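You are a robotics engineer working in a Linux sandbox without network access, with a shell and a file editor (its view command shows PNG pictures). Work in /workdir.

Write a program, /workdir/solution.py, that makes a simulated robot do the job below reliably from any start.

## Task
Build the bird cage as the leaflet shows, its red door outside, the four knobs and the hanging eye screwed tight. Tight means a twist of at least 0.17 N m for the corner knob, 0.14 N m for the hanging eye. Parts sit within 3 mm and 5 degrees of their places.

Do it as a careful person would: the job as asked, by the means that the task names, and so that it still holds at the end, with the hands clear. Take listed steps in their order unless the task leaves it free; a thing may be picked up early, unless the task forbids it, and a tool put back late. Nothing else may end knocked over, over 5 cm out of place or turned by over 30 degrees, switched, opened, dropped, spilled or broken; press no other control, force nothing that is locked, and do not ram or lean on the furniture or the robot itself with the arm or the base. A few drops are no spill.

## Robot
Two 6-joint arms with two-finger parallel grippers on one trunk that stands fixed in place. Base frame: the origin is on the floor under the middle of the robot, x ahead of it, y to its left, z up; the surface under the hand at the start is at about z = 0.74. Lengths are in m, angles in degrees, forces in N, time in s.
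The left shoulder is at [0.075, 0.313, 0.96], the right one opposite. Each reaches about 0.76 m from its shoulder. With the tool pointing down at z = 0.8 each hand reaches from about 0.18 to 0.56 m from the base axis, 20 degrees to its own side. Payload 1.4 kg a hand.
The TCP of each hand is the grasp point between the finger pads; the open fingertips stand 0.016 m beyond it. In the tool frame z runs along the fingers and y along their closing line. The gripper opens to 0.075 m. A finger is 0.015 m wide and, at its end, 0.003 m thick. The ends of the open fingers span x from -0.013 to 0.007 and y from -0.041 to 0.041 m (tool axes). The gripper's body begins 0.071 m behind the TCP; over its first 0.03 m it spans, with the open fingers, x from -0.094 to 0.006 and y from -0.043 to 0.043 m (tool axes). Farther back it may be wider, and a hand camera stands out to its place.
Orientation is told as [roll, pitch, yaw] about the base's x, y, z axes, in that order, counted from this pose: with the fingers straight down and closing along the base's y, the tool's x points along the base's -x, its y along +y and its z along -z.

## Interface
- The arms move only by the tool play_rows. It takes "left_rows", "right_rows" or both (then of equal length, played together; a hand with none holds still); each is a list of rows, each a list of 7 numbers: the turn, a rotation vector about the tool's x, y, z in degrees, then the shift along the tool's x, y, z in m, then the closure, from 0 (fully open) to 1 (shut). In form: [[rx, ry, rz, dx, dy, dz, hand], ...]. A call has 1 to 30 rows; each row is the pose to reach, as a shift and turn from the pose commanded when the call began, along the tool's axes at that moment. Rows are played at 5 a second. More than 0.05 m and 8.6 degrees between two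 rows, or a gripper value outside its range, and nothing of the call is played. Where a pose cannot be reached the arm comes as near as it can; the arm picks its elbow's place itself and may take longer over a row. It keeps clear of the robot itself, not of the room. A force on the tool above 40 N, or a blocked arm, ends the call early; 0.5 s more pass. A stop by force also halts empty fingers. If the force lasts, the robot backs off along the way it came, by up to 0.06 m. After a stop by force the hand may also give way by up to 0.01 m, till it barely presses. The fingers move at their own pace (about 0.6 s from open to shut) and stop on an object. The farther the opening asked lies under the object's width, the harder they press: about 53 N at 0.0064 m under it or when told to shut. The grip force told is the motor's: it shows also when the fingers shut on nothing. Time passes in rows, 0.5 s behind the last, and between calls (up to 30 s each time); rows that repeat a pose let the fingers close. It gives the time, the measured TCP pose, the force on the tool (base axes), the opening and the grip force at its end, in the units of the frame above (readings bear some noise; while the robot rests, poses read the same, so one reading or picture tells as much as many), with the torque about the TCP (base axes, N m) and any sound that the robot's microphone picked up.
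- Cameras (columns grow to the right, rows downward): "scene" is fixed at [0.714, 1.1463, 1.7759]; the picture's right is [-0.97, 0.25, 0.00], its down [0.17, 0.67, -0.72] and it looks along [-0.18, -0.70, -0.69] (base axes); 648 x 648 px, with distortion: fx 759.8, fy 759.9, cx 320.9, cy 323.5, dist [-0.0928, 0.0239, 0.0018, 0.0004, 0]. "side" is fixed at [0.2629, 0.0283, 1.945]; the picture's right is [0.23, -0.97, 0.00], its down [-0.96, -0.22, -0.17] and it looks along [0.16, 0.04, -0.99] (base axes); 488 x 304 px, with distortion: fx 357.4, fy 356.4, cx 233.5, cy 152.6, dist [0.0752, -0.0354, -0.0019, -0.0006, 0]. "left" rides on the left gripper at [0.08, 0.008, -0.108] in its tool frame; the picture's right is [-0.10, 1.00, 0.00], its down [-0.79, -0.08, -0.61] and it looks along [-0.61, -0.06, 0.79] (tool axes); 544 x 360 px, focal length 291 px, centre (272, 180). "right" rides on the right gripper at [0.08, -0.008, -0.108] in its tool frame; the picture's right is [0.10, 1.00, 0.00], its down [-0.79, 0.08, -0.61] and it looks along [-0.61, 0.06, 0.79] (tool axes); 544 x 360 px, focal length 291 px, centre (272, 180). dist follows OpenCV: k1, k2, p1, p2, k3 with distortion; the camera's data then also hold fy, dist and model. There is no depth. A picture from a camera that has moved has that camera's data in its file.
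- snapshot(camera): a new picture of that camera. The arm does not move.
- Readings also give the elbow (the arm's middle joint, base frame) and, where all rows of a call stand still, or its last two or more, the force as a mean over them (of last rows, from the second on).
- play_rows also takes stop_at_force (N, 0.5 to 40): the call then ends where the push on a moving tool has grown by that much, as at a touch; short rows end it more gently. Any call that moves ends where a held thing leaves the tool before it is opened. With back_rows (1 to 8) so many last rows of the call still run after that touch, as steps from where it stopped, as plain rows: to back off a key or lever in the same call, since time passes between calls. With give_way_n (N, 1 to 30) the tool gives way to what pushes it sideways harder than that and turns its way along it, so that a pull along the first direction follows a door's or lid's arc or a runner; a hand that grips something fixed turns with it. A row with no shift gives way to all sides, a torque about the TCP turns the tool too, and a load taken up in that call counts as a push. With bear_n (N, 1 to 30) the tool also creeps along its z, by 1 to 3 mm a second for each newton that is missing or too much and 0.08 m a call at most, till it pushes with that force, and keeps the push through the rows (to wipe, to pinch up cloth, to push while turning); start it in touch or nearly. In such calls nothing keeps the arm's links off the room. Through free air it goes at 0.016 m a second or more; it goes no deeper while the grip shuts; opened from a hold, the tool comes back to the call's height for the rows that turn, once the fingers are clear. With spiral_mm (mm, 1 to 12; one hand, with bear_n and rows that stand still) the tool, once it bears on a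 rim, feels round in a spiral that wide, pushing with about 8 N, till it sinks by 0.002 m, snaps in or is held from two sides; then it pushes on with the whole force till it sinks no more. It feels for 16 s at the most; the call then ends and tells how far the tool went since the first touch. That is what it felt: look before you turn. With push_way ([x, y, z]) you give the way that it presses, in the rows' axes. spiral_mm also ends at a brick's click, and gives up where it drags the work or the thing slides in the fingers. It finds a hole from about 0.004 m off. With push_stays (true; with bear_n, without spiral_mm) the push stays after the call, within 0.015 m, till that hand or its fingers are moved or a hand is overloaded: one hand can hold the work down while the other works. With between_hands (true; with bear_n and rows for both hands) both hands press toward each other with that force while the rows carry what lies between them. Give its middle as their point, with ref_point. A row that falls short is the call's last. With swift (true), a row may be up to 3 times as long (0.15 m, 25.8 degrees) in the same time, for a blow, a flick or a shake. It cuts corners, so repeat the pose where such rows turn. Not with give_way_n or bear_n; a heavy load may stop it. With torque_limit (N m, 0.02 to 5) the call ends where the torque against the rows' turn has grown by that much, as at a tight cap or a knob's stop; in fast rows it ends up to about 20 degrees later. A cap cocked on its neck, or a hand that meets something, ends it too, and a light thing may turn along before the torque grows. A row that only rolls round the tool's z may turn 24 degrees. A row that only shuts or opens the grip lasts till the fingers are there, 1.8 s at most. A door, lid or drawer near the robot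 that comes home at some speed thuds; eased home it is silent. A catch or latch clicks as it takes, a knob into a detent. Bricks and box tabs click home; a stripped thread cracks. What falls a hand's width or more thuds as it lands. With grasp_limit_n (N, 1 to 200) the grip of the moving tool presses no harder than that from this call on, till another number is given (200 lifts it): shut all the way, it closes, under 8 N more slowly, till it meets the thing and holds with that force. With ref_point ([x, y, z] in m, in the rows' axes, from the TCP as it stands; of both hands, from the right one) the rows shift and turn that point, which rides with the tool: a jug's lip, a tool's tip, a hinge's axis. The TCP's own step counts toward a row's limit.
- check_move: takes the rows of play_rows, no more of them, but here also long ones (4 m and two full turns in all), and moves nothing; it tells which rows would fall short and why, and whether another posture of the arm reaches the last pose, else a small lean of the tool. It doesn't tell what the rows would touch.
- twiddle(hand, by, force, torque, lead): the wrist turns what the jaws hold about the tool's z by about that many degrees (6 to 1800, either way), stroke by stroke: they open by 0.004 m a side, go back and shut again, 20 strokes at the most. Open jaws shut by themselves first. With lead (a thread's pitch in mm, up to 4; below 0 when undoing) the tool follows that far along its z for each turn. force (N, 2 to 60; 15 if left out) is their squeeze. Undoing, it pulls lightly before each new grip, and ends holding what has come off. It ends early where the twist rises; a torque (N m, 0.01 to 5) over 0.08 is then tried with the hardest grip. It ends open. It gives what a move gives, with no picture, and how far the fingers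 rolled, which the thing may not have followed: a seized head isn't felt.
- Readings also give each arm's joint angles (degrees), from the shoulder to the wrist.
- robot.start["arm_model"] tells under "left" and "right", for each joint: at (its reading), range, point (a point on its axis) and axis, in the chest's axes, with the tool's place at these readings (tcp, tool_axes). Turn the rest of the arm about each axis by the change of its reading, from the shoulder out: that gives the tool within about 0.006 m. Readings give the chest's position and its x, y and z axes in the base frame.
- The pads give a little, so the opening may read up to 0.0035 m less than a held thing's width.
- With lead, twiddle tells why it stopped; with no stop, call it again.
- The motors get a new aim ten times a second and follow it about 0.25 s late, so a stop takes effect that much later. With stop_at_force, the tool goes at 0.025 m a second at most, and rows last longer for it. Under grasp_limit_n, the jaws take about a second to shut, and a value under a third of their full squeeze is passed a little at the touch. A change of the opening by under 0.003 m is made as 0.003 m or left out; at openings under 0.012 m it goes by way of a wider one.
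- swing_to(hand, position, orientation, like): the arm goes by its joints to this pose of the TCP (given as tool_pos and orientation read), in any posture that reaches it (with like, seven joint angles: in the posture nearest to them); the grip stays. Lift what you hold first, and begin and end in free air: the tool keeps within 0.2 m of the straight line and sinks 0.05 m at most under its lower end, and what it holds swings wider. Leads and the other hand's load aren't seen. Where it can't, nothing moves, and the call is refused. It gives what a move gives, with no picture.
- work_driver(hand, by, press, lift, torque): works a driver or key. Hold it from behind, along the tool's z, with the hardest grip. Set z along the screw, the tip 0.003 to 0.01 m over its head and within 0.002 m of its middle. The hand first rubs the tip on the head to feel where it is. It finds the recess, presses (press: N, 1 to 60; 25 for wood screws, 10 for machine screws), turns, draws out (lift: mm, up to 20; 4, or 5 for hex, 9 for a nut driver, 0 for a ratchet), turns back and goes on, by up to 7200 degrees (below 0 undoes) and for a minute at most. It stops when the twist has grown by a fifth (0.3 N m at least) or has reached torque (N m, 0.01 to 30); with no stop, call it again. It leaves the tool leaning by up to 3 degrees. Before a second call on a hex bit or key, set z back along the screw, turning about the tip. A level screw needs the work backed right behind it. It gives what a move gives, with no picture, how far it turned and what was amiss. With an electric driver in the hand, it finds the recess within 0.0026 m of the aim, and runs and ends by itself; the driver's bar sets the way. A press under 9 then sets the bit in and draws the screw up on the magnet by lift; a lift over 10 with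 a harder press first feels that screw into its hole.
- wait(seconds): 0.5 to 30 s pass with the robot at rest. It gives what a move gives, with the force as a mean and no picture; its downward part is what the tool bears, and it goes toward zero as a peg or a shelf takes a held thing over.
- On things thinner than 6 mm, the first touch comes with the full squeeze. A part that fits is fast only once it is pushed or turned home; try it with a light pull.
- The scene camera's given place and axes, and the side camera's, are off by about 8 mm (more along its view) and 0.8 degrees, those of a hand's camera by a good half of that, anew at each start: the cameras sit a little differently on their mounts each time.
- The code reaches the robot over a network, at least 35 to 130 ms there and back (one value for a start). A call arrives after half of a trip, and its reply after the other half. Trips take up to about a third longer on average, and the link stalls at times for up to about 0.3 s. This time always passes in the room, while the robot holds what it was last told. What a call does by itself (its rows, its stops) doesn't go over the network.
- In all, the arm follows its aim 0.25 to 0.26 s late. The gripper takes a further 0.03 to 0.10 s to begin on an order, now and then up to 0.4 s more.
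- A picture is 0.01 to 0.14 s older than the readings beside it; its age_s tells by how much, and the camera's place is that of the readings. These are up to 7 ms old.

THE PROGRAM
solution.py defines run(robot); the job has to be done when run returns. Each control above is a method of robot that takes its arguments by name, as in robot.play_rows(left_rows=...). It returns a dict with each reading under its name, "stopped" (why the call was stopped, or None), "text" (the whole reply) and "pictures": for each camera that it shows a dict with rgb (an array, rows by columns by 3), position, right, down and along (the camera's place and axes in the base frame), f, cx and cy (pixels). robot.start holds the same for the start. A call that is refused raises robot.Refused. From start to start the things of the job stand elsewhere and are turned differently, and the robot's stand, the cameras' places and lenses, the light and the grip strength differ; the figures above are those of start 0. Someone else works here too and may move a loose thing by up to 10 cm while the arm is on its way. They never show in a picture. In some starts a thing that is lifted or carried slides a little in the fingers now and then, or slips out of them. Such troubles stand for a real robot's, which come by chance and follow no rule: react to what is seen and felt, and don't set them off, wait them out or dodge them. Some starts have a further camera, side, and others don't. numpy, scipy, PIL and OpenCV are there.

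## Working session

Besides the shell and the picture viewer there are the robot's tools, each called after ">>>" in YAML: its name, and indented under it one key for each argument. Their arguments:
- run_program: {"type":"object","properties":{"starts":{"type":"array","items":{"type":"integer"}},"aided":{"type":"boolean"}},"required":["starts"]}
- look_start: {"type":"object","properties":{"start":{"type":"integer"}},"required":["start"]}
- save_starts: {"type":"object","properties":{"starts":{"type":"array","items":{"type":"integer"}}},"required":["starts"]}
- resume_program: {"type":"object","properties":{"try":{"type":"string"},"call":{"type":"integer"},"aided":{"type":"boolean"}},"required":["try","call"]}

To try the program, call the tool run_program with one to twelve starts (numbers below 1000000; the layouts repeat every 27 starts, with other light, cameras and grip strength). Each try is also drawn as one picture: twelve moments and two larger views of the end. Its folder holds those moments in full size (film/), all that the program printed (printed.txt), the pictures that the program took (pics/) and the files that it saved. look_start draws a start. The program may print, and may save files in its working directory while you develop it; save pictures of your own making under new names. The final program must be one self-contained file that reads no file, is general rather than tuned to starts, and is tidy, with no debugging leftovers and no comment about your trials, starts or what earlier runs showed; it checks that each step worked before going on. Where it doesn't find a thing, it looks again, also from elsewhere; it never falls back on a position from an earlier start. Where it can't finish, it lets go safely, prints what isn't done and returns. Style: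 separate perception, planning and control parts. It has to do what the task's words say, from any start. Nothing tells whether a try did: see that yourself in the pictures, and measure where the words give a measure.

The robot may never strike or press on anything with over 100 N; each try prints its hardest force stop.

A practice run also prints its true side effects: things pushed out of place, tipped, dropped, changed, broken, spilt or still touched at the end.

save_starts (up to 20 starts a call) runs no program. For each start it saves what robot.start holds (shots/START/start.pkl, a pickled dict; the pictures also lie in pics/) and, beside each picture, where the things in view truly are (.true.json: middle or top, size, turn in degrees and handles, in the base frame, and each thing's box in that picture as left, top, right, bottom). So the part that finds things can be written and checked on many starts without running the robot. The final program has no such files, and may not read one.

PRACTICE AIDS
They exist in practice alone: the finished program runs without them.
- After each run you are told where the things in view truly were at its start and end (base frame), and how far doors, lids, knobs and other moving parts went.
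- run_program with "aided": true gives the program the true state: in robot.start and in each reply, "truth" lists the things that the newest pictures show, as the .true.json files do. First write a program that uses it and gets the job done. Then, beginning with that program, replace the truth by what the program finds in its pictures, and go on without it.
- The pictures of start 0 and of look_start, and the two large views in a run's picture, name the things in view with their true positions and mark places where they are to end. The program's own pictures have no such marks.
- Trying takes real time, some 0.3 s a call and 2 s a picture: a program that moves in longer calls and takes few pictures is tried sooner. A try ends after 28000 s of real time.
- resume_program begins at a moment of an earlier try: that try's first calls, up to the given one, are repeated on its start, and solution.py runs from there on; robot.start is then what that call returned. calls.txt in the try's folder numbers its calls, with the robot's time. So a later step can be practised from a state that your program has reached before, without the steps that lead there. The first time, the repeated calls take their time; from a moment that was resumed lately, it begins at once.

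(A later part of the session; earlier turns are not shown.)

```bash
cd /workdir; cat src/h_plan.py
```

```text
# ---------------------------------------------------------------------------- planning

SWEEP = np.array([0.45, 0.45, 0.35, 0.25, 0.2, 0.12])  # how far the hand goes per radian of each joint
MARGIN, ELBOW_ROOM, STANDOFF, HEADROOM, FAR = 0.014, 0.01, 0.05, 0.03, 0.05
NO_LOAD, BULKY = np.zeros((0, 4)), 100  # a load is a list of balls


class Trouble(Exception):
    """A step did not go as it should."""


class NoWay(Trouble):
    """No chain of holds takes a thing to its place."""


def other(hand):
    return HANDS[hand == "left"]


def travel(a, b):
    return np.linalg.norm((a - b) * SWEEP, axis=-1)


def carried(kind, T):
    """The balls that enclose a part at the pose T."""
    return np.column_stack([apply(T, kind.balls[:, :3]), kind.balls[:, 3]])


def lowest(poses, balls):
    """How far down balls reach that ride on each of some poses."""
    return functools.reduce(np.minimum, (poses[..., 2, :] @ (*ball[:3], 1) - ball[3] for ball in balls))


def backed(tool, distance):
    return tool @ pose(-distance * EZ)


def line(start, end, count):
    """Poses that go evenly from one to another."""
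    return np.array([nudge(start, gap(end, start) * share) for share in np.linspace(0, 1, count)])


class Space:
    """The solids, and the balls of an arm, that something has to keep clear of."""

    def __init__(self, placed, centres=np.zeros((0, 3)), radii=np.zeros(0)):
        self.placed, self.centres, self.radii, self.tried = placed, centres, radii, {}
        corners = np.array([apply(T, (s.lo + s.hi + CORNERS * (s.hi - s.lo)) / 2) for s, T in placed]).reshape(-1, 8, 3)
        self.lo, self.hi, self.into = corners.min(1), corners.max(1), [inv(T) for _, T in placed]

    def gaps(self, centres, radii, far=FAR):
        """For each row of balls the least gap, as far as it is under the given distance."""
        points, radii = centres.reshape(-1, 3), np.tile(radii, len(centres))
        least, reach = np.full(len(points), far), radii[:, None] + far
        lo, hi = points - reach, points + reach
        for i in np.flatnonzero(((self.lo < hi.max(0)) & (self.hi > lo.min(0))).all(1)):
            near = np.flatnonzero(((lo < self.hi[i]) & (hi > self.lo[i])).all(1))
            if len(near):
                least[near] = np.minimum(least[near], self.placed[i][0].distance(apply(self.into[i], points[near])) - radii[near])
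        if len(self.centres):
            near = np.flatnonzero(((lo < self.centres.max(0) + 0.05) & (hi > self.centres.min(0) - 0.05)).all(1))
            least[near] = np.minimum(least[near], (cdist(points[near], self.centres) - self.radii).min(1) - radii[near])
        return least.reshape(len(centres), -1).min(1)

    def clearance(self, arm, q, opening, load=NO_LOAD, far=FAR, own=True):
        """For rows of joint angles, how far an arm and its load are from the rest and from each other."""
        centres, radii = arm.body(q, opening, load)
        links, hand = np.flatnonzero(arm.link < 3), np.r_[len(arm.link) - 9, len(radii) - len(load):len(radii):5]
        apart = np.linalg.norm(centres[:, links, None] - centres[:, None, hand], axis=3) - radii[links, None] - radii[hand]
        return np.minimum(self.gaps(centres, radii, far), apart.min((1, 2)) if own else far)


# A place for a part, how far above and beside it the part is free, and the pose that it topples into from there.
Site = collections.namedtuple("Site", "pose lift kind aside rest", defaults=(0.0, None))


class Planner:
    """Finds free paths, and chains of holds that take a part from where it is to where it should be."""

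    def __init__(self, world):
        self.world, self.rng, self.surveyed, self.reserved = world, np.random.default_rng(2), False, []
        self.tried = collections.defaultdict(list)

    def space(self, without=(), arm=None, poses=None):
        """All that is known but some things, and with one of the arms, as it stands or at given joint angles."""
        holders = (self.world.room, self.world.tools.get(arm))
        placed = [(thing.kind.shape, thing.pose()) for thing in self.world.solids()
                  if thing.line()[-1].parent in holders and not any(one in without for one in thing.line())]
        placed.append((STAND, np.eye(4)))
        if self.world.things["table"].known:
            placed.append((SURROUNDS, self.world.things["table"].pose()))
        if not self.surveyed:
            placed.append((UNSEEN, np.eye(4)))
        if arm is None:
            return Space(placed)
        tool = self.world.tools[arm]
        centres, radii = tool.arm.body(tool.joints() if poses is None else poses, tool.opening)
        radii = 1.15 * radii + ELBOW_ROOM * (np.arange(len(radii)) < len(tool.arm.balls))
        return Space(placed, centres.reshape(-1, 3), np.tile(radii, len(centres)))

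    def load(self, hand):
        thing = self.world.held(hand)
        return carried(thing.kind, thing.local) if thing else NO_LOAD

    def effort(self, hand, q):
        """A cost that grows toward the joints' limits and is infinite beyond them."""
        room = joint_room(q - self.world.tools[hand].errors[0]) / DEG
        stretch = np.maximum(q[..., 1] - 25 * DEG, 0) / (50 * DEG)
        return np.where(room > 3, 1.5 * np.exp(-(np.maximum(room, 3) - 3) / 5) + stretch, np.inf)

    def path(self, hand, goal):
        """Joint angles between which the arm can go straight to get to the goal, or None."""
        tool, space, load = self.world.tools[hand], self.space(arm=other(hand)), self.load(hand)
        ends = np.array([tool.joints(), goal])
        tight = space.clearance(tool.arm, ends, tool.opening, load)
        margin = wanted = MARGIN + (0.012 if len(load) > BULKY else 0)

        def free_share(a, b):
            q = np.linspace(a, b, int(travel(a, b) / 0.012) + 2)
            need = np.minimum(wanted, (tight - 0.002 + 0.2 * travel(q[:, None], ends)).min(1))
            for first in range(0, len(q), 8):
                touching = space.clearance(tool.arm, q[first:first + 8], tool.opening, load, wanted + MM) < need[first:first + 8]
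                if touching.any():
                    return 0.8 * max(first + touching.argmax() - 1, 0) / len(q)
            return 1.0

        if free_share(*ends) == 1:
            return ends
        for count, wanted in ((250, margin), (200, 0.7 * margin), (400, 0.5 * margin)):
            way = joined(ends, self.waypoints(hand, ends, count), free_share)
            if way is not None:
                return straightened(way, free_share)
        return None

    def waypoints(self, hand, ends, count):
        """Joint angles to try a path through: above and round its ends, and scattered between them."""
        arm = self.world.tools[hand].arm
        steps = [(0, 0, z) for z in (0.06, 0.13, 0.2, 0.3, 0.03)] + [(-0.05, 0, 0.02), (0, 0.06, 0.02), (0, -0.06, 0.02)]
        near = [shifted(T, step) for step in steps for T in arm.forward(ends)]
        near += [backed(T, distance) for T in arm.forward(ends) for distance in (0.04, 0.09)]
        between = ends[0] + (ends[1] - ends[0]) * self.rng.choice((0, 0.2, 0.4, 0.6, 0.8, 1), (count, 1))
        between += self.rng.uniform(0.1, 1, (count, 1)) * (self.rng.normal(size=(count, 6)) * (15, 12, 14, 16, 14, 18)
                                                           + (0, -20, 0, -14, 0, 0)) * DEG
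        nodes = np.vstack([arm.inverse(np.array(near)), between])
        return nodes[np.isfinite(self.effort(hand, nodes))]

    def site(self, thing, T, least=0.03, aside=0.0):
        """A site at the pose T, with the lift that frees the part from what stands round it."""
        balls, lifts = carried(thing.kind, T), np.arange(least, 0.24, 0.01)
        gaps = self.space([thing]).gaps(balls[:, :3] + aside + lifts[:, None, None] * EZ, balls[:, 3], 0.018)
        return Site(T, lifts[np.argmax(gaps - (0.02 if len(balls) > BULKY else 0.12) * lifts)], "seat", aside)

    def reach(self, hand, grasps, sites):
        """The cost of each grasp at each site, as far as the joints and the table allow it."""
        arm = self.world.tools[hand].arm
        tools = np.array([site.pose for site in sites]) @ np.array([grasp.tool for grasp in grasps])[:, None]
        lifts = np.broadcast_to([site.lift for site in sites], tools.shape[:2])
        balls = np.vstack([arm.balls[arm.link == 6], arm.finger[:2]])
        cost = np.where(lowest(tools, balls) > TABLE_Z, 0.0, np.inf)
        for back, up in ((0, 0), (0, 1), (STANDOFF, 0)):
            open_ = np.isfinite(cost)
            poses = backed(tools[open_], back)
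            poses[:, 2, 3] += up * lifts[open_]
            cost[open_] = np.maximum(cost[open_], self.effort(hand, arm.inverse(poses)))
        return cost

    def access(self, space, hold, site):
        """A cost for the tightness of going to a grasp at a site and lifting from it; infinite where it touches."""
        arm, grasp = self.world.tools[hold.hand].arm, hold.grasp
        tool = site.pose @ grasp.tool
        key = hold.hand, grasp.opening, site.lift, tuple(np.rint(tool[:3] * ((40, 40, 40, 700),)).ravel())
        if key not in space.tried:
            near = space.clearance(arm, arm.inverse(line(tool, backed(tool, STANDOFF), 4)), grasp.opening, far=0.015).min()
            if near > 0.002 and site.lift:
                q = arm.inverse(line(tool, shifted(tool, site.lift * EZ), int(site.lift / 0.025) + 2)[1:])
                near = min(near, space.clearance(arm, q, grasp.width, far=0.015).min())
            space.tried[key] = 1.5 * math.exp(-(near - 0.002) / 0.004) if near > 0.002 else math.inf
        return space.tried[key]

    def passing(self, space, giver, taker, site):
        """Whether one hand can take a part from the other at a site."""
        for mover, still in ((taker, giver), (giver, taker)):
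            arm = self.world.tools[still.hand].arm
            centres, radii = arm.body(arm.inverse(site.pose @ still.grasp.tool), still.grasp.width)
            if self.access(Space(space.placed, centres[0], radii * 1.1 + 0.002), mover, site) == math.inf:
                return False
        return True

    def choices(self, grasps, sites):
        """All holds that reach one of the sites, with their costs there."""
        holds, costs = [], []
        for hand in HANDS:
            cost = self.reach(hand, grasps, sites) + np.array([grasp.cost for grasp in grasps])[:, None]
            chosen = np.flatnonzero(np.isfinite(cost).any(1))
            holds += [Hold(hand, grasps[i]) for i in chosen]
            costs.append(cost[chosen])
        return holds, np.vstack(costs)

    def table(self, holds, sites):
        """The cost of each hold at each site."""
        cost = np.empty((len(holds), len(sites)))
        for hand in {hold.hand for hold in holds} if sites else ():
            rows = [i for i, hold in enumerate(holds) if hold.hand == hand]
            cost[rows] = self.reach(hand, [holds[i].grasp for i in rows], sites)
        return cost

    def staleness(self, thing, holds):
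        """A cost for each hold that is like one with which the thing was to be picked up before."""
        return np.array([[sum(2.5 * math.exp(-np.sum(((hold.grasp.tool - old.grasp.tool)[:3] * (1, 1, 1, 30)) ** 2))
                              for old in self.tried[thing] if old.hand == hold.hand)] for hold in holds]).reshape(-1, 1)

    def route(self, thing, goals, liking=0.0, makeshifts=None, most=math.inf):
        """The legs of the cheapest way for a thing to one of the goal sites, each a hold and the site it leads to.

        With makeshifts, a function that makes grasps for a thing as it lies, the way has a single leg."""
        space, start, held = self.space([thing]), self.site(thing, thing.pose()), isinstance(thing.parent, Tool)
        access = functools.cache(lambda hold, k: self.access(space, hold, goals[k] if k >= 0 else start) if k >= 0 or not held else 0)
        firsts, first_costs = ([self.world.hold(thing)], np.zeros((1, 1))) if held else self.choices(
            makeshifts(thing) if makeshifts else thing.kind.grasps, [start])
        first_costs += self.staleness(thing, firsts)
        totals, best = first_costs + self.table(firsts, goals) + liking, (most, None)
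        for i, k in zip(*np.unravel_index(np.argsort(totals, axis=None), totals.shape)):
            if totals[i, k] >= best[0] - 0.2 or len(space.tried) > 4000:
                break
            if access(firsts[i], -1) < math.inf and totals[i, k] + access(firsts[i], -1) + access(firsts[i], k) < best[0]:
                best = totals[i, k] + access(firsts[i], -1) + access(firsts[i], k), [(firsts[i], goals[k])]
        if best[0] > 6 and not makeshifts:
            entries = self.usable(firsts, first_costs, lambda hold, k: access(hold, -1))
            best = min(best, self.relay(thing, space, entries, goals, liking, access), key=lambda option: option[0])
        log("route", thing.name, round(best[0], 1), show(best[1]))
        if best[1] is None:
            raise NoWay(f"there is no way to bring the {thing.name} to its place")
        self.tried[thing] += [] if held else [best[1][0][0]]
        return best[1]

    def usable(self, holds, costs, access):
        """A varied choice of the holds that are free at a site, with their costs."""
        found, tries = {}, collections.Counter()
        order = np.argsort(costs + self.rng.uniform(0, 2.5, costs.shape), axis=None)
        for i, k in zip(*np.unravel_index(order[:np.isfinite(costs).sum()], costs.shape)):
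            hold = holds[i]
            if hold not in found and tries[hold.hand] < 500:
                tries[hold.hand] += 1
                if access(hold, k) < math.inf:
                    found[hold] = costs[i, k] + access(hold, k)
                    tries[hold.hand] += 9
        return found

    def relay(self, thing, space, entries, goals, liking, access):
        """The cost and the legs of the cheapest chain of holds from an entry to a goal, changing on the table or between the hands."""
        if not entries:
            return math.inf, None
        kind, rests = thing.kind, self.resting_sites(thing, thing.kind.stands)
        airs, drops = self.air_sites(thing, space) if kind.radius < 0.15 else [], [self.leaning(thing, site) for site in rests]
        lasts, last_costs = self.choices(kind.grasps, goals)
        holds = [*entries, *self.usable(lasts, last_costs + liking, access)]
        for sites in [[site for site in rests if abs(site.pose[2, 2] - rest[2, 2]) < 0.1][:20] for rest in kind.stands] + [airs[::40]]:
            spare = self.choices(kind.grasps, sites)[0] if sites else []
            holds += [spare[i] for i in self.rng.permutation(len(spare))[:100]]
        holds = list(dict.fromkeys(holds))
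        at_drop, at_rest, in_air, at_goal = (self.table(holds, sites) for sites in (drops, rests, airs, goals))
        n, own = len(holds), np.array([hold.grasp.cost for hold in holds])
        costs = np.full((n + 2, n + 2), np.inf)
        costs[n, :n] = [entries.get(hold, np.inf) + 0.01 for hold in holds]
< truncated lines 267-303 >
...s[:, :3]) for T in way[1:-1]]), kind.balls[:, 3])
            if gaps.min() < 0.004 or any(option[2][-1] is goal and option[3] > MARGIN for option in options):
                continue
            for (a, left, centres), (b, right, others) in itertools.product(*(self.bearers(hand, thing, way) for hand in HANDS)):
                one, two = left.grasp.centre[:2], right.grasp.centre[:2]
                if np.linalg.norm(one - two) > 0.1 and min(cdist(*pair).min() for pair in zip(centres, others)) > 0.12:
                    cost = a + b + 15 * np.linalg.norm(one + two) + 10 * lift + 8 * math.exp(-gaps.min() / 0.006)
                    options.append((cost, (left, right), [start, way[1], way[-2], goal], gaps.min()))
        if not options:
            raise NoWay(f"the hands cannot carry the {thing.name} to its place")
        log("carriage", *min(options, key=lambda option: option[0])[::3])
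        return min(options, key=lambda option: option[0])[1:3]

    def bearers(self, hand, thing, way):
        """A few holds for each rod with which a hand can follow the base's way; each with its cost and the arm's balls on the way."""
        arm, space, found, tries = self.world.tools[hand].arm, self.space([thing]), [], collections.Counter()
        ends = [(Space(space.placed + [(thing.kind.shape, T)]), Site(T, 0.0, "table")) for T in (way[0], way[-1])]
        costs = self.reach(hand, thing.kind.grasps, [Site(T, 0.0, "air") for T in way]).max(1)
        for i in np.argsort(costs + self.rng.uniform(0, 0.5, len(costs)))[:np.isfinite(costs).sum()]:
            hold = Hold(hand, thing.kind.grasps[i])
            rod = tuple(hold.grasp.centre[:2])
            tries[rod] += 1
            if tries[rod] < 60:
                q, cost = arm.inverse(way @ hold.grasp.tool), costs[i] + sum(self.access(near, hold, site) for near, site in ends)
                if cost < math.inf and space.clearance(arm, q, hold.grasp.opening).min() > 0.01:
                    found.append((cost, hold, arm.body(q, hold.grasp.opening)[0][:, :len(arm.balls)]))
                    tries[rod] += 12
        return found

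    def slants(self, point, depth, count=60000):
        """Poses of a tool, at slants of all sorts, that have a point so far beyond the TCP."""
        pitch, yaw, roll = self.rng.uniform(-1, 1, (3, count)) * ((1.25,), (math.pi,), (math.pi,))
        tools = np.tile(np.eye(4), (count, 1, 1))
        tools[:, :3, :3] = turns(2, yaw) @ turns(1, pitch) @ TOOL_DOWN @ turns(2, roll)
        tools[:, :3, 3] = point - depth * tools[:, :3, 2]
        return tools

    def reachable(self, tools):
        return tools[np.isfinite([self.effort(hand, tool.arm.inverse(tools)) for hand, tool in self.world.tools.items()]).any(0)]

    def rough_poses(self, points, size):
        """Poses of a tool that an arm can reach, with its fingers low round some points."""
        arm, tools = self.world.tools["left"].arm, self.slants(points.mean(0), 0.006)
        tools = tools[np.abs(tools[:, 2, 1]) < 0.4]
        tools[:, :2, 3] += self.rng.uniform(-size / 2, size / 2, (len(tools), 2))
        fingers = arm.fingers(min(2 * size + 0.01, FULL_OPENING))
        for balls, floor in ((fingers, points[:, 2].min()), (arm.balls[arm.link == 6], TABLE_Z)):
            tools[:, 2, 3] += np.maximum(floor + 0.003 - lowest(tools, balls), 0)
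        return self.reachable(tools[tools[:, 2, 3] < points[:, 2].max() + 0.008])

    def rough_grasps(self, thing):
        """Grasps that take a thing as it lies, across whatever comes between the pads."""
        kind, arm, found = thing.kind, self.world.tools["left"].arm, []
        points = apply(thing.pose(), kind.points)
        for tool in np.vstack([self.rough_poses(points, kind.radius) for _ in range(4)])[:6000]:
            x, y, z = apply(inv(tool), points).T
            swept = (x < 0.006) & (x > 0.88 * z - 0.0175) & (z < 0.014)
            bitten, slope = y[swept & (z < 0.010)], abs(tool[2, 1])
            if len(bitten) > 0.15 * len(points) and np.ptp(y[swept]) - 0.002 < np.ptp(bitten) < FULL_OPENING - 0.009:
                tool, width = inv(thing.pose()) @ tool @ pose((bitten.max() + bitten.min()) / 2 * EY), np.ptp(bitten)
                hold = pinch(apply(tool, 0.006 * EZ) / MM, tool[:3, 1], width / MM, force=30, flat=None)
                grasp = Grasp(tool, hold, width + 0.018, 4 * slope + 60 * abs(x.mean()) + 20 * width + 2 * (1 - len(bitten) / len(points)))
                fingers = arm.fingers(grasp.opening)
                if (kind.shape.distance(apply(tool, fingers[:, :3])) > fingers[:, 3] + 0.002).all():
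                    found.append(grasp)
        return found or kind.grasps

    def touches(self, thing):
        """Grasps that only set the tips of the shut fingers on top of a thing's middle, the steeper the better."""
        points, hold = apply(thing.pose(), thing.kind.points), pinch(thing.kind.middle / MM, EY, 0)
        top = points[np.argmax(points[:, 2] - 3 * np.linalg.norm(points[:, :2] - thing.middle()[:2], axis=1))]
        return [Grasp(inv(thing.pose()) @ tool, hold, 0.0, 4 + 4 * tool[2, 2])
                for tool in self.reachable(self.slants(top + 0.004 * EZ, 0.014))[:800]]

    def drags(self, thing):
        """Sites that a thing can be slid to, and for each a cost for being far from the arms or near to other things."""
        T, space = thing.pose(), self.space([thing, self.world.things["table"]])
        balls, sites, costs = carried(thing.kind, T), [], []
        for angle, length in itertools.product(np.arange(16) * math.pi / 8, (0.03, 0.04, 0.05, 0.06)):
            shift = rot_z(angle) @ EX * length
            gaps, (x, y, _) = space.gaps(balls[:, :3] + np.linspace(0.3, 1, 6)[:, None, None] * shift, balls[:, 3]), thing.middle() + shift
            if gaps.min() > 0 and x > self.world.things["table"].pose()[0, 3] - 0.3:
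                sites.append(Site(shifted(T, shift - 0.004 * EZ), 0.03, "table"))
                costs.append(100 * max(math.hypot(x - 0.06, abs(y) - 0.3), 0.5) - 50 + 40 * (FAR - gaps[-1]))
        return sites, np.array(costs)

    def hands_apart(self, holds):
        """For each pair of holds a cost for the nearness of the hands; infinite for the same hand or where they meet."""
        arm = self.world.tools["left"].arm
        shapes = [np.vstack([arm.balls[arm.link == 6], arm.fingers(hold.grasp.opening)[::2]]) for hold in holds]
        centres = np.array([apply(hold.grasp.tool, balls[:, :3]) for hold, balls in zip(holds, shapes)])
        radii, left = shapes[0][:, 3], np.array([hold.hand == "left" for hold in holds])
        cost = np.full((len(holds), len(holds)), np.inf)
        for i in np.flatnonzero(left) if not left.all() else ():
            gaps = (cdist(centres[~left].reshape(-1, 3), centres[i]) - radii).min(1).reshape(-1, len(radii)) - radii
            cost[i, ~left] = cost[~left, i] = np.where(gaps.min(1) > 0.005, 3 * np.exp(-gaps.min(1) / 0.008), np.inf)
        return cost

    def resting_sites(self, thing, rests, count=400):
        """Free places on the table where the thing can be set down in one of some resting poses."""
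        kind, table = thing.kind, self.world.things["table"]
        if not rests:
            return []
        space = Space(self.space([thing, table]).placed + (self.reserved if kind is not KINDS["base"] else []))
        places = self.rng.uniform((0.28, -0.55, -math.pi), (0.64, 0.65, math.pi), (4000, 3))
        poses = np.array([flat_pose(*place) @ rests[self.rng.integers(len(rests))] for place in places])
        balls = kind.balls[self.rng.permutation(len(kind.balls))[:60]]
        centres = balls[:, :3] @ poses[:, :3, :3].transpose(0, 2, 1) + poses[:, None, :3, 3]
        inside = (np.abs(apply(inv(table.pose()), centres)) < table.kind.shape.hi - 0.025)[..., :2].all((1, 2))
        centres[..., 2] = np.maximum(centres[..., 2], TABLE_Z + 0.012)
        poses = poses[inside][space.gaps(centres[inside], balls[:, 3] * 0, 0.031) > 0.03][:count]
        if len(kind.balls) > len(balls) and len(poses):
            poses = poses[space.gaps(np.array([apply(T, kind.balls[:, :3]) for T in poses]), kind.balls[:, 3], 0.016) > 0.015]
        return [Site(T, 0.04, "table") for T in poses]

    def leaning(self, thing, site):
        """For a round part that is to stand at a site, a site where it is let go on its rim and topples upright."""
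        if not thing.kind.swings or tilt_of(site.pose) > 0.1:
            return site
        way, lean = rot_z(self.rng.uniform(0, 2 * math.pi)) @ EX, self.rng.choice((0, 12, 20, 20, 26)) * DEG
        rim = site.pose[:3, 3] + thing.kind.shape.half[0, 0] * way
        return site._replace(pose=turned(site.pose, rot(lean * np.cross(EZ, way)), rim), rest=site.pose)

    def in_reach(self, thing, T):
        """Whether a hand gets at a thing at the pose T when the cage stands in its place."""
        site, space = Site(T, 0.04, "table"), Space(self.space([thing, self.world.things["base"]]).placed + self.reserved)
        holds, costs = self.choices(thing.kind.grasps, [site])
        order = np.argsort(costs[:, 0] + self.rng.uniform(0, 2.5, len(holds)))
        return any(self.access(space, holds[i], site) < 1.1 for i in order[:500])

    def air_sites(self, thing, space, count=700):
        """Free places in the air, between the arms, for a handover."""
        kind, sites = thing.kind, []
        upright = Rotation.from_rotvec(self.rng.normal(size=(count // 2, 3)) * 0.3) * Rotation.from_euler(
            "z", self.rng.uniform(0, 2 * math.pi, count // 2))
        for R in np.concatenate([upright.as_matrix(), Rotation.random(count, self.rng).as_matrix()]):
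            middle = self.rng.uniform((0.33, -0.12, 0.88), (0.55, 0.12, 1.15))
            if space.gaps(middle[None, None], np.array([kind.radius]))[0] > 0.03:
                sites.append(Site(pose(middle - R @ kind.middle, R), 0.0, "air"))
        return sites

    def strokes(self, thing, T, yaw=None):
        """The best hold for screwing a part that sits at the pose T, the turn about its axis to begin at, and the turn to make.

        With a yaw, the stroke begins there or half a turn from there, and may be short."""
        space, options, step = self.space([thing]), [], 10 * DEG
        angles = (yaw or 0.0) - np.arange(36) * step
        sites = [Site(T @ pose(R=rot_z(angle)), 0.0, "seat") for angle in angles]
        grasps = [Grasp(shifted(grasp.tool, 0.002 * EZ), grasp.hold, grasp.opening, 0.0) for grasp in thing.kind.grasps
                  if grasp.hold is thing.kind.pinches[0] and grasp.tool[2, 2] < -0.2 and grasp.tool[:3, 1] @ grasp.across > 0
                  and grasp.opening == grasp.width + grasp.hold[5][0]]
        choices = list(itertools.product(range(36), thing.kind.swings) if yaw is None else itertools.product((0, 18), range(20, 91, 10)))
        for hand in HANDS:
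            arm = self.world.tools[hand].arm
            for grasp, costs in zip(grasps, self.reach(hand, grasps, sites)):
                near = np.flatnonzero(costs < 2)
                if len(near):
                    gaps = space.clearance(arm, arm.inverse(np.array([sites[k].pose @ grasp.tool for k in near])), grasp.opening)
                    costs[near] += np.where(gaps > 0.0015, np.exp(-gaps / 0.002), np.inf)
                for first, count in choices:
                    worst = costs[(first + np.arange(count // 10 + 1)) % 36].max()
                    if worst < 2:
                        options.append((worst + 200 / count + grasp.tool[2, 2], Hold(hand, grasp), angles[first], count * DEG))
        if not options:
            raise Trouble(f"no hand can turn the {thing.name}")
        return min(options, key=lambda option: option[0])[1:]

    def views(self, hand, target, distances, space, count=1500, wanted=80):
        """Joint angles, the nearest first, at which a hand's camera has a free sight of a point."""
        tool, mount = self.world.tools[hand], self.world.cameras[hand].local
        heading, dip, roll, distance = self.rng.uniform((-2.6, 0.15, -1.0, distances[0]), (2.6, 1.5, 1.0, distances[1]), (count, 4)).T
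        R = turns(2, heading - math.pi / 2) @ turns(0, -math.pi / 2 - dip) @ turns(2, roll)
        cameras = np.tile(np.eye(4), (count, 1, 1))
        cameras[:, :3, :3], cameras[:, :3, 3] = R @ rot_x(-15 * DEG), target - R[:, :, 2] * distance[:, None]
        q = tool.arm.inverse(cameras @ inv(mount))
        cost = self.effort(hand, q) * 0.3 + np.nan_to_num(travel(q, tool.joints()))
        order, free = np.argsort(cost)[:np.isfinite(cost).sum()], []
        for first in range(0, len(order), 100):
            part = order[first:first + 100]
            free += list(part[space.clearance(tool.arm, q[part], tool.opening, self.load(hand)) > 0.02])
            if len(free) > wanted:
                break
        return q[free], cameras[free]


def soft_least(first, second):
    """For each pair of a row from one table and a row from another, about the least sum of their costs in one column."""
    odds = np.exp(-3 * first).astype(np.float32) @ np.exp(-3 * second).astype(np.float32).T
    with np.errstate(divide="ignore"):
        return np.maximum(-np.log(odds).astype(float) / 3 + 1, 0)


def joined(ends, samples, free_share):
    """Grows a tree of free legs from each of two ends toward the samples; gives the way by which the trees meet, or None."""
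    trees = [[[end]] for end in ends]

    def grow(tree, target):
        branch = min(tree, key=lambda branch: travel(branch[-1], target))
        share = free_share(branch[-1], target)
        if share:
            tree.append(branch + [branch[-1] + share * (target - branch[-1])])
        return share

    for sample, side in itertools.product(samples, (0, 1)):
        if grow(trees[side], sample) and grow(trees[1 - side], trees[side][-1][-1]) == 1:
            return np.array(trees[0][-1] + trees[1][-1][-2::-1])
    return None


def straightened(way, free_share):
    """Cuts the corners of a way where that is free."""
    nodes = np.vstack([np.linspace(a, b, 3, endpoint=False) for a, b in zip(way, way[1:])] + [way[-1:]])
    costs, sound = travel(nodes[:, None], nodes) + 0.04, {(k, k + 1) for k in range(len(nodes))}
    while True:
        chosen = shortest(costs, 0, len(nodes) - 1)
        leg = next((leg for leg in zip(chosen, chosen[1:]) if leg not in sound), None)
        if leg is None:
            return nodes[chosen]
        if free_share(*nodes[list(leg)]) == 1:
            sound.add(leg)
        else:
            costs[leg] = np.inf


def shortest(costs, start, end):
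    """The nodes on the cheapest way through a table of costs, or None."""
    distances, before = csgraph.dijkstra(np.where(np.isfinite(costs), costs, 0), indices=start, return_predecessors=True)
    way = [end]
    while np.isfinite(distances[end]) and way[0] != start:
        way.insert(0, before[way[0]])
    return way if np.isfinite(distances[end]) else None
```

```bash
cd /workdir; cat src/j_job.py
```

```text
# ---------------------------------------------------------------------------- control: finding and handling the parts

def home(arm):
    return arm.inverse(pose((0.29, 0.06 + 0.33 * arm.side, 1.11), tool_axes(45 * DEG, -15 * DEG * arm.side)))


class Worker:
    """Looks at, picks up, passes on and sets down the parts."""

    def __init__(self, robot):
        self.world = World()
        self.rig, self.planner, self.finder = Rig(robot, self.world), Planner(self.world), Finder(self.world)
        self.things, self.tools = self.world.things, self.world.tools
        self.fixed, self.engaged = [name for name in robot.start["pictures"] if name not in HANDS], set()

    def look(self, camera, only=None):
        """Takes a picture and fits to it what is known; where little fits even with the arm at rest, its calibration is put in doubt."""
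        for at_rest in (False, True):
            picture, saved = self.rig.snapshot(camera), self.world.belief.save()
            if camera in HANDS and self.tools[camera].doubt() > 1.0 * DEG:
                self.finder.align(picture)
            picture.supports = self.world.observe(picture, only)
            standing = [thing for thing in picture.supports if thing.line()[-1].parent is self.world.room]
            if camera not in HANDS or len(standing) < 3 or np.median([picture.supports[thing] for thing in standing]) > 0.25:
                break
            log("   poor", at_rest, len(standing), round(np.mean([picture.supports[thing] for thing in standing]), 2))
            if at_rest:
                self.world.retry(picture, standing, lambda: self.tools[camera].strain(0.8 * DEG, 0.6 * DEG))
            else:
                self.world.belief.restore(saved)
                self.rig.rest()
        if max(picture.supports.values(), default=0) > PLAIN:
            for thing in standing:
                thing.misses = thing.misses + 1 if picture.supports[thing] < SUPPORTED / 2.5 else 0
        return picture

    def go(self, hand, goal):
        """Moves an arm to joint angles by a free path, sending the other arm home if it is in the way."""
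        idle = other(hand)
        self.make_room(hand, self.tools[hand].arm.forward(goal[None]))
        corners = self.planner.path(hand, goal)
        if corners is None and idle not in self.engaged and not self.at_home(idle):
            away = self.planner.path(idle, home(self.tools[idle].arm))
            if away is not None:
                self.rig.travel(idle, away)
        corners = self.planner.path(hand, goal) if corners is None else corners
        if corners is None:
            raise Trouble(f"the {hand} arm finds no free path")
        self.rig.travel(hand, corners)

    def at_home(self, hand):
        return travel(self.tools[hand].joints(), home(self.tools[hand].arm)) < 0.02

    def go_home(self, hand):
        if not self.at_home(hand):
            self.go(hand, home(self.tools[hand].arm))

    def make_room(self, hand, poses):
        """Sends the other arm home if it is free and near where this one has to go."""
        tool, idle = self.tools[hand], self.tools[other(hand)]
        centres, radii = idle.arm.body(idle.joints(), idle.opening)
        q, near = tool.arm.inverse(np.array(poses)), Space([], centres[0], radii)
        if idle.hand not in self.engaged and near.clearance(tool.arm, q, tool.opening, self.planner.load(hand), own=False).min() < 0.035:
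            self.go_home(idle.hand)

    def peer(self, hand, points, wanted):
        """Takes the picture by a hand that shows most of what is wanted of some points, if there is one that shows enough."""
        space, options = self.planner.space(arm=other(hand)), []
        for target in self.world.rng.choice(points, 8, p=wanted / wanted.sum()):
            steep = [view for view in zip(*self.planner.views(hand, target, (0.2, 0.38), space, 500)) if view[1][2, 2] < -0.55]
            options += [(wanted @ self.world.plainness(self.world.imagine(hand, *view), points), view[0]) for view in steep[:24:3]]
        for gain, q in sorted(options, key=lambda option: -option[0])[:4]:
            corners = self.planner.path(hand, q) if gain > 2.5 else None
            if corners is not None:
                self.rig.travel(hand, corners)
                return self.look(hand)
        return None

    def calibrate(self, hand):
        """Has a hand look at the large parts until it is known how its arm is off."""
        large = [thing for thing in self.world.known() if thing.kind.pinches and thing.kind.radius > 0.06]
        points = np.vstack([np.zeros((0, 3))] + [apply(thing.pose(), thing.kind.points[::50]) for thing in large])
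        points = points[(points[:, 1] * self.tools[hand].arm.side > -0.2) & (points[:, 2] < TABLE_Z + 0.06)]
        for _ in range(3):
            if len(points) and self.tools[hand].doubt() > 0.8 * DEG:
                self.peer(hand, points, np.ones(len(points)))

    def tour(self, near=np.zeros(3), within=9.0):
        """Has the free hands take pictures of the table, or of a part of it, until they have shown its spots about twice."""
        spots = itertools.product(np.arange(-0.33, 0.2, 0.045), np.arange(-0.58, 0.6, 0.045), [0.018])
        points, pictures = apply(self.things["table"].pose(), list(spots)), []
        wanted = 1e-6 + (np.linalg.norm(points[:, :2] - near[:2], axis=1) < within) * np.where(points[:, 0] < 0.7, 1.0, 0.3)
        for hand in [hand for hand in HANDS if not self.world.held(hand)]:
            self.calibrate(hand)
            own, before = points[:, 1] * self.tools[hand].arm.side > -0.15, len(pictures)
            while len(pictures) < before + 7 and (picture := self.peer(hand, points[own], wanted[own])):
                pictures.append(picture)
                wanted *= 1 - 0.75 * self.world.plainness(picture, points)
            self.go_home(hand)
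        return pictures

    def survey(self, start):
        """Finds the furniture and the parts, and learns on them how the arms and the cameras are off."""
        for hand in HANDS:
            self.world.sight_fingers(hand, start["pictures"][hand])
            self.rig.anchor(hand)
        for hand in HANDS:
            self.go_home(hand)
        pictures = [self.rig.snapshot(name) for name in self.fixed]
        rack, table = self.things["rack"], self.things["table"]
        if self.finder.find([rack], pictures, 2.0, looks=FULL_RACK):
            raise Trouble("the rack is not to be seen")
        for name, local in SLOTS.items():
            self.things[name].reset(rack, local, spread((0.5, 0.5, 0.1), (0.3, 0.3, 0.5 if "perch" not in name else 5)))
            self.things[name].known = True
        table.reset(rack, TABLE_FROM_RACK, spread((1.5, 1.5, 0.1), (0.02, 0.02, 0.1)))
        table.known = True
        for picture in pictures:
            self.world.observe(picture)
        big = [self.things[name] for name in ("leaflet", "base", "roof", "tray")]
        for _ in range(2):
            lost = [thing for thing in big if not thing.known]
            self.finder.find([thing for thing in lost if thing.kind.pinches], pictures, 3.0)
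            self.finder.find([thing for thing in lost if not thing.kind.pinches], pictures, 3.0,
                             near=apply(table.pose(), (0.2, 0, 0)), askew=25 * DEG)
            for picture in pictures[:len(self.fixed)]:
                self.world.observe(picture, lost)
            self.planner.surveyed = all(thing.known for thing in big)
            pictures += self.tour() if len(pictures) == len(self.fixed) else []
        for kinds in (("cup", "door"), ("knob",), ("eye",)):
            self.finder.find([thing for kind in kinds for thing in self.world.all(kind)], pictures, 2.0)
        for thing in self.things.values():
            if not thing.known:
                self.seek(thing)
        self.planner.surveyed = True

    def confirm(self, hand, thing):
        """Looks at a thing, which someone may have moved, and gives it up as lost if it is nowhere near."""
        if thing.parent is not self.world.room:
            self.look(hand)
            return
        thing.loosen(spread((2.5, 2.5, 0), (0, 0, 1.5)), thing.kind.middle)
        picture, near, looks = self.look(hand), thing.middle(), self.world.assembly(thing)
        for widen in (lambda: thing.loosen(spread((8, 8, 1), (2, 2, 12)), thing.kind.middle),
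                      lambda: self.finder.find([thing], [picture], 2.0, near=near, within=0.11, looks=looks)):
            if picture.supports.get(thing, 1) < PLAIN:
                self.world.retry(picture, self.world.family(thing), widen)
        if picture.supports.get(thing, 1) < 1.3 * SUPPORTED:
            self.world.lose(thing)
            raise Trouble(f"the {thing.name} is not where it was")

    def seek(self, thing):
        """Searches for a thing that has been moved or has fallen, round its last place and then all over the table."""
        near, looks = thing.middle(), self.world.assembly(thing)
        self.world.lose(thing)
        for within, by_hand in [(0.15, False)] * (thing.name == "base") + [(0.15, True), (9.0, True), (9.0, True)]:
            pictures = (self.tour(near, within) if by_hand else []) + [self.look(name) for name in self.fixed]
            if not self.finder.find([thing], pictures, 2 + 15 * thing.kind.radius, near=near, within=within, looks=looks):
                break
        else:
            raise Trouble(f"the {thing.name} is not to be seen")
        log("found", thing.name, thing.middle() * 1000, near * 1000, round(tilt_of(thing.pose()) / DEG))

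    def withdraw(self, hand):
        """Takes a hand out of a tight place: up with what it holds, else by the freest way."""
        tool, thing = self.tools[hand], self.world.held(hand)
        if thing and thing.grasp.fills(tool.opening):
            return self.rig.glide(hand, shifted(tool.pose(), self.planner.site(thing, thing.pose(), 0.0).lift * EZ))
        if thing:
            self.world.lose(thing)
        self.engaged.discard(hand)
        self.rig.open(hand, max(tool.opening, self.rig.asked[hand]))
        space, T = self.planner.space(arm=other(hand)), tool.pose()
        if space.clearance(tool.arm, tool.joints(), tool.opening)[0] < MARGIN:
            ends = [T] + [shifted(backed(T, back), up * EZ) for back, up in ((0.04, 0), (0.03, 0.03), (0, 0.04))]
            gaps = [np.nan_to_num(space.clearance(tool.arm, tool.arm.inverse(line(T, end, 8)), tool.opening), nan=-1.0) for end in ends]
            self.rig.glide(hand, ends[np.argmax([row.mean() + 3 * row.min() for row in gaps])])

    def recover(self):
        """Takes both hands out of where they are, the empty ones first and home."""
        for hand in sorted(HANDS, key=lambda hand: bool(self.world.held(hand))):
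            with contextlib.suppress(Trouble):
                self.withdraw(hand)
                if hand not in self.engaged:
                    self.go_home(hand)

    def catch_up(self, needed):
        """Seeks the loose things that pictures have failed to show, and the cage and a needed thing if they are lost."""
        for thing in self.things.values():
            if thing.known and thing.misses > 1 and thing.parent is self.world.room and thing.kind.pinches:
                with contextlib.suppress(Trouble):
                    self.seek(thing)
        for thing in (self.things["base"], needed):
            if not thing.known:
                self.seek(thing)

    def persist(self, step, thing, *args, tries=7):
        """Carries out a step with a thing, starting it afresh after each trouble."""
        for tries_left in reversed(range(tries)):
            try:
                self.catch_up(thing)
                step(thing, *args)
                checkpoint(self, thing.name)
                return
            except Trouble as trouble:
                log("TROUBLE", trouble)
                self.recover()
                if not tries_left:
                    raise
                if isinstance(trouble, NoWay) and step != self.put_aside and thing.name != "base":
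                    with contextlib.suppress(Trouble):
                        self.dislodge(thing)

    def approach(self, thing, hand, place, opening):
        """Takes the open fingers by sight to a tool pose, which is a function of what is seen of a thing."""
        tool, trim, planned = self.tools[hand], np.zeros(6), place()
        self.make_room(hand, [planned, shifted(planned, 0.1 * EZ)])
        self.rig.open(hand, opening)
        self.go(hand, tool.arm.inverse(backed(planned, STANDOFF)))
        for back in (0.024, 0):
            self.confirm(hand, thing)
            move, q = gap(place(), planned), tool.arm.inverse(line(tool.pose(), place(), 4)[1:])
            if (np.linalg.norm(move[:3]) > 0.016 or np.linalg.norm(move[3:]) > 20 * DEG
                    or not self.planner.space([thing]).clearance(tool.arm, q, opening).min() > -0.002):
                raise Trouble(f"the {thing.name} is not as it was thought to be")
            self.rig.glide(hand, backed(place(), back), trim=trim)
            trim += 0.7 * self.rig.miss(hand, backed(place(), back))
        if np.linalg.norm(gap(tool.pose(), place())[:3]) > 0.007:
            raise Trouble(f"the {hand} hand does not get to the {thing.name}")
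        self.engaged.add(hand)

    def pick(self, thing, hold):
        """Goes to a thing and shuts a hand on it."""
        hand, grasp = hold
        self.approach(thing, hand, lambda: thing.pose() @ grasp.tool, grasp.opening)
        at = mm(gap(inv(grasp.tool) @ inv(thing.pose()) @ self.tools[hand].pose(), np.eye(4)))  # dev
        opening = self.rig.shut(hand, grasp.force)
        log("at", at, round((opening - grasp.width) * 1000, 1))
        if grasp.flat is None and opening > grasp.width / 2:
            opening = grasp.width = self.rig.shut(hand, grasp.force)
        if not grasp.fills(opening):
            self.rig.open(hand, grasp.opening)
            if not isinstance(thing.parent, Tool):
                self.world.lose(thing)
            raise Trouble(f"the {hand} hand missed the {thing.name}")
        self.world.grip(thing, hold)

    def regard(self, camera, thing):
        """Looks at a held thing, and seeks it more widely if it does not show where it is thought to be."""
        picture = self.look(camera)
        for size in (3, 9):
            if picture.supports.get(thing, 1) < 0.8 * PLAIN:
                self.world.retry(picture, [thing], lambda: (thing.parent.strain(0.7 * DEG), thing.loosen(
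                    spread((size, 0.5, size), (3, 1.5 * size, 3)), thing.grasp.centre)))
        log("   ", camera, round(picture.supports.get(thing, -1), 2), tru(self, thing))
        return picture.supports

    def check_hold(self, thing):
        """Looks how a thing now sits in the fingers."""
        hand = thing.parent.hand
        if not thing.grasp.fills(self.tools[hand].opening):
            raise Trouble(f"the {thing.name} slipped out")
        before = thing.local  # dev
        thing.loosen(spread((0.7, 0.1, 0.7), (0.3, 1.5, 0.3) if thing.grasp.flat else 1.5), thing.grasp.centre)
        self.regard(hand, thing)
        log("hold", mm(gap(thing.local, before)))

    def let_go(self, hand, opening):
        self.rig.open(hand, opening)
        self.engaged.discard(hand)
        self.tools[hand].strain(0.2 * DEG)
        self.rig.glide(hand, backed(self.tools[hand].pose(), STANDOFF), 0.02)

    def carry(self, thing, T):
        """Takes a held thing to a pose by a free path."""
        tool = thing.parent
        self.go(tool.hand, tool.arm.inverse(T @ inv(thing.local)))
        self.check_hold(thing)

    def set_down(self, thing, site):
        """Lowers a held thing onto the table or the rack and leaves it there."""
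        hand, rough = thing.parent.hand, 1 if site.kind == "table" else 15
        self.rig.glide(hand, shifted(site.pose, -0.0015 * EZ) @ inv(thing.local))
        thing.attach(self.world.room)
        if site.rest is None:
            thing.loosen(spread((1.5, 1.5, 3), 3), thing.grasp.centre)
            self.world.expect(thing, self.world.room, site.pose, spread((50, 50, 0.1 * rough), (0.07 * rough, 0.07 * rough, 30)))
        else:
            thing.reset(self.world.room, site.rest, spread((3, 3, 0.1), (0.1, 0.1, 8)))
        self.let_go(hand, thing.grasp.opening)
        self.confirm(hand, thing)

    def bring(self, thing, goals, liking=0.0, **terms):
        """Brings a thing to one of the goal sites, or over it if it is a seat, changing the hold as needed; gives that site."""
        for hold, site in self.planner.route(thing, goals, liking, **terms):
            if not isinstance(thing.parent, Tool):
                lift = self.planner.site(thing, thing.pose()).lift
                self.pick(thing, hold)
                self.rig.glide(hold.hand, shifted(self.tools[hold.hand].pose(), lift * EZ))
                self.check_hold(thing)
            elif thing.parent.hand != hold.hand:
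                giver, opening = thing.parent.hand, thing.grasp.opening
                self.pick(thing, hold)
                self.let_go(giver, opening)
                self.go_home(giver)
            self.carry(thing, shifted(site.pose, site.lift * EZ + site.aside))
            if site.kind in ("table", "rack"):
                self.set_down(thing, site)
        return site

    def put_aside(self, thing):
        """Sets a thing down nearby where the cage leaves it in reach: on its foot if it has one, or at the worst as it lies."""
        lying = ([rest @ twin for rest in thing.kind.rests for twin in thing.kind.twins] if isinstance(thing.parent, Tool)
                 else [thing.kind.resting(thing.pose()[:3, :3])])
        for rests, rough, most in ((thing.kind.stands, None, 18), (lying, self.planner.rough_grasps, math.inf),
                                   (thing.kind.stands, None, math.inf)):
            sites = self.planner.resting_sites(thing, rests if thing.parent is not self.things["rack"] else [])
            sites.sort(key=lambda site: np.linalg.norm(site.pose[:2, 3] - thing.middle()[:2]) + 0.8 * abs(site.pose[0, 3] - 0.38))
            sites = list(itertools.islice((site for site in sites[:120] if self.planner.in_reach(thing, site.pose)), 30)) * 4
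            with contextlib.suppress(NoWay):
                if sites:
                    goals = sites if rough else [self.planner.leaning(thing, site) for site in sites]
                    return self.bring(thing, goals, np.array([2 * tilt_of(site.pose) for site in sites]), makeshifts=rough, most=most)
        raise NoWay(f"there is no way to set the {thing.name} aside")

    def rake(self, thing):
        """Drags a small thing that no hand can take, under the tips of the shut fingers, to where it may be taken."""
        start = thing.pose()
        [((hand, grasp), site)] = self.planner.route(thing, *self.planner.drags(thing), makeshifts=self.planner.touches)
        shift = (site.pose - start)[:3, 3] * (1, 1, 0)
        self.approach(thing, hand, lambda: thing.pose() @ grasp.tool, 0.0)
        way = [shifted(thing.pose() @ grasp.tool, step) for step in (0 * EZ, -0.009 * EZ, shift - 0.009 * EZ, shift + 0.03 * EZ)]
        self.rig.move(hand, np.vstack([self.rig.line(hand, a, b, 0.006) for a, b in zip(way, way[1:])]))
        thing.local = shifted(thing.local, shift)
        self.let_go(hand, FULL_OPENING / 2)
        self.confirm(hand, thing)
        log("raked", shift * 1000, mm(gap(thing.pose(), start)))

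    def dislodge(self, thing):
        """Gets a thing that has no way to its place to lie elsewhere."""
        try:
            self.persist(self.put_aside, thing, tries=1)
        except NoWay:
            if thing.parent is self.world.room and thing.kind.radius < 0.06:
                self.persist(self.rake, thing, tries=1)
```

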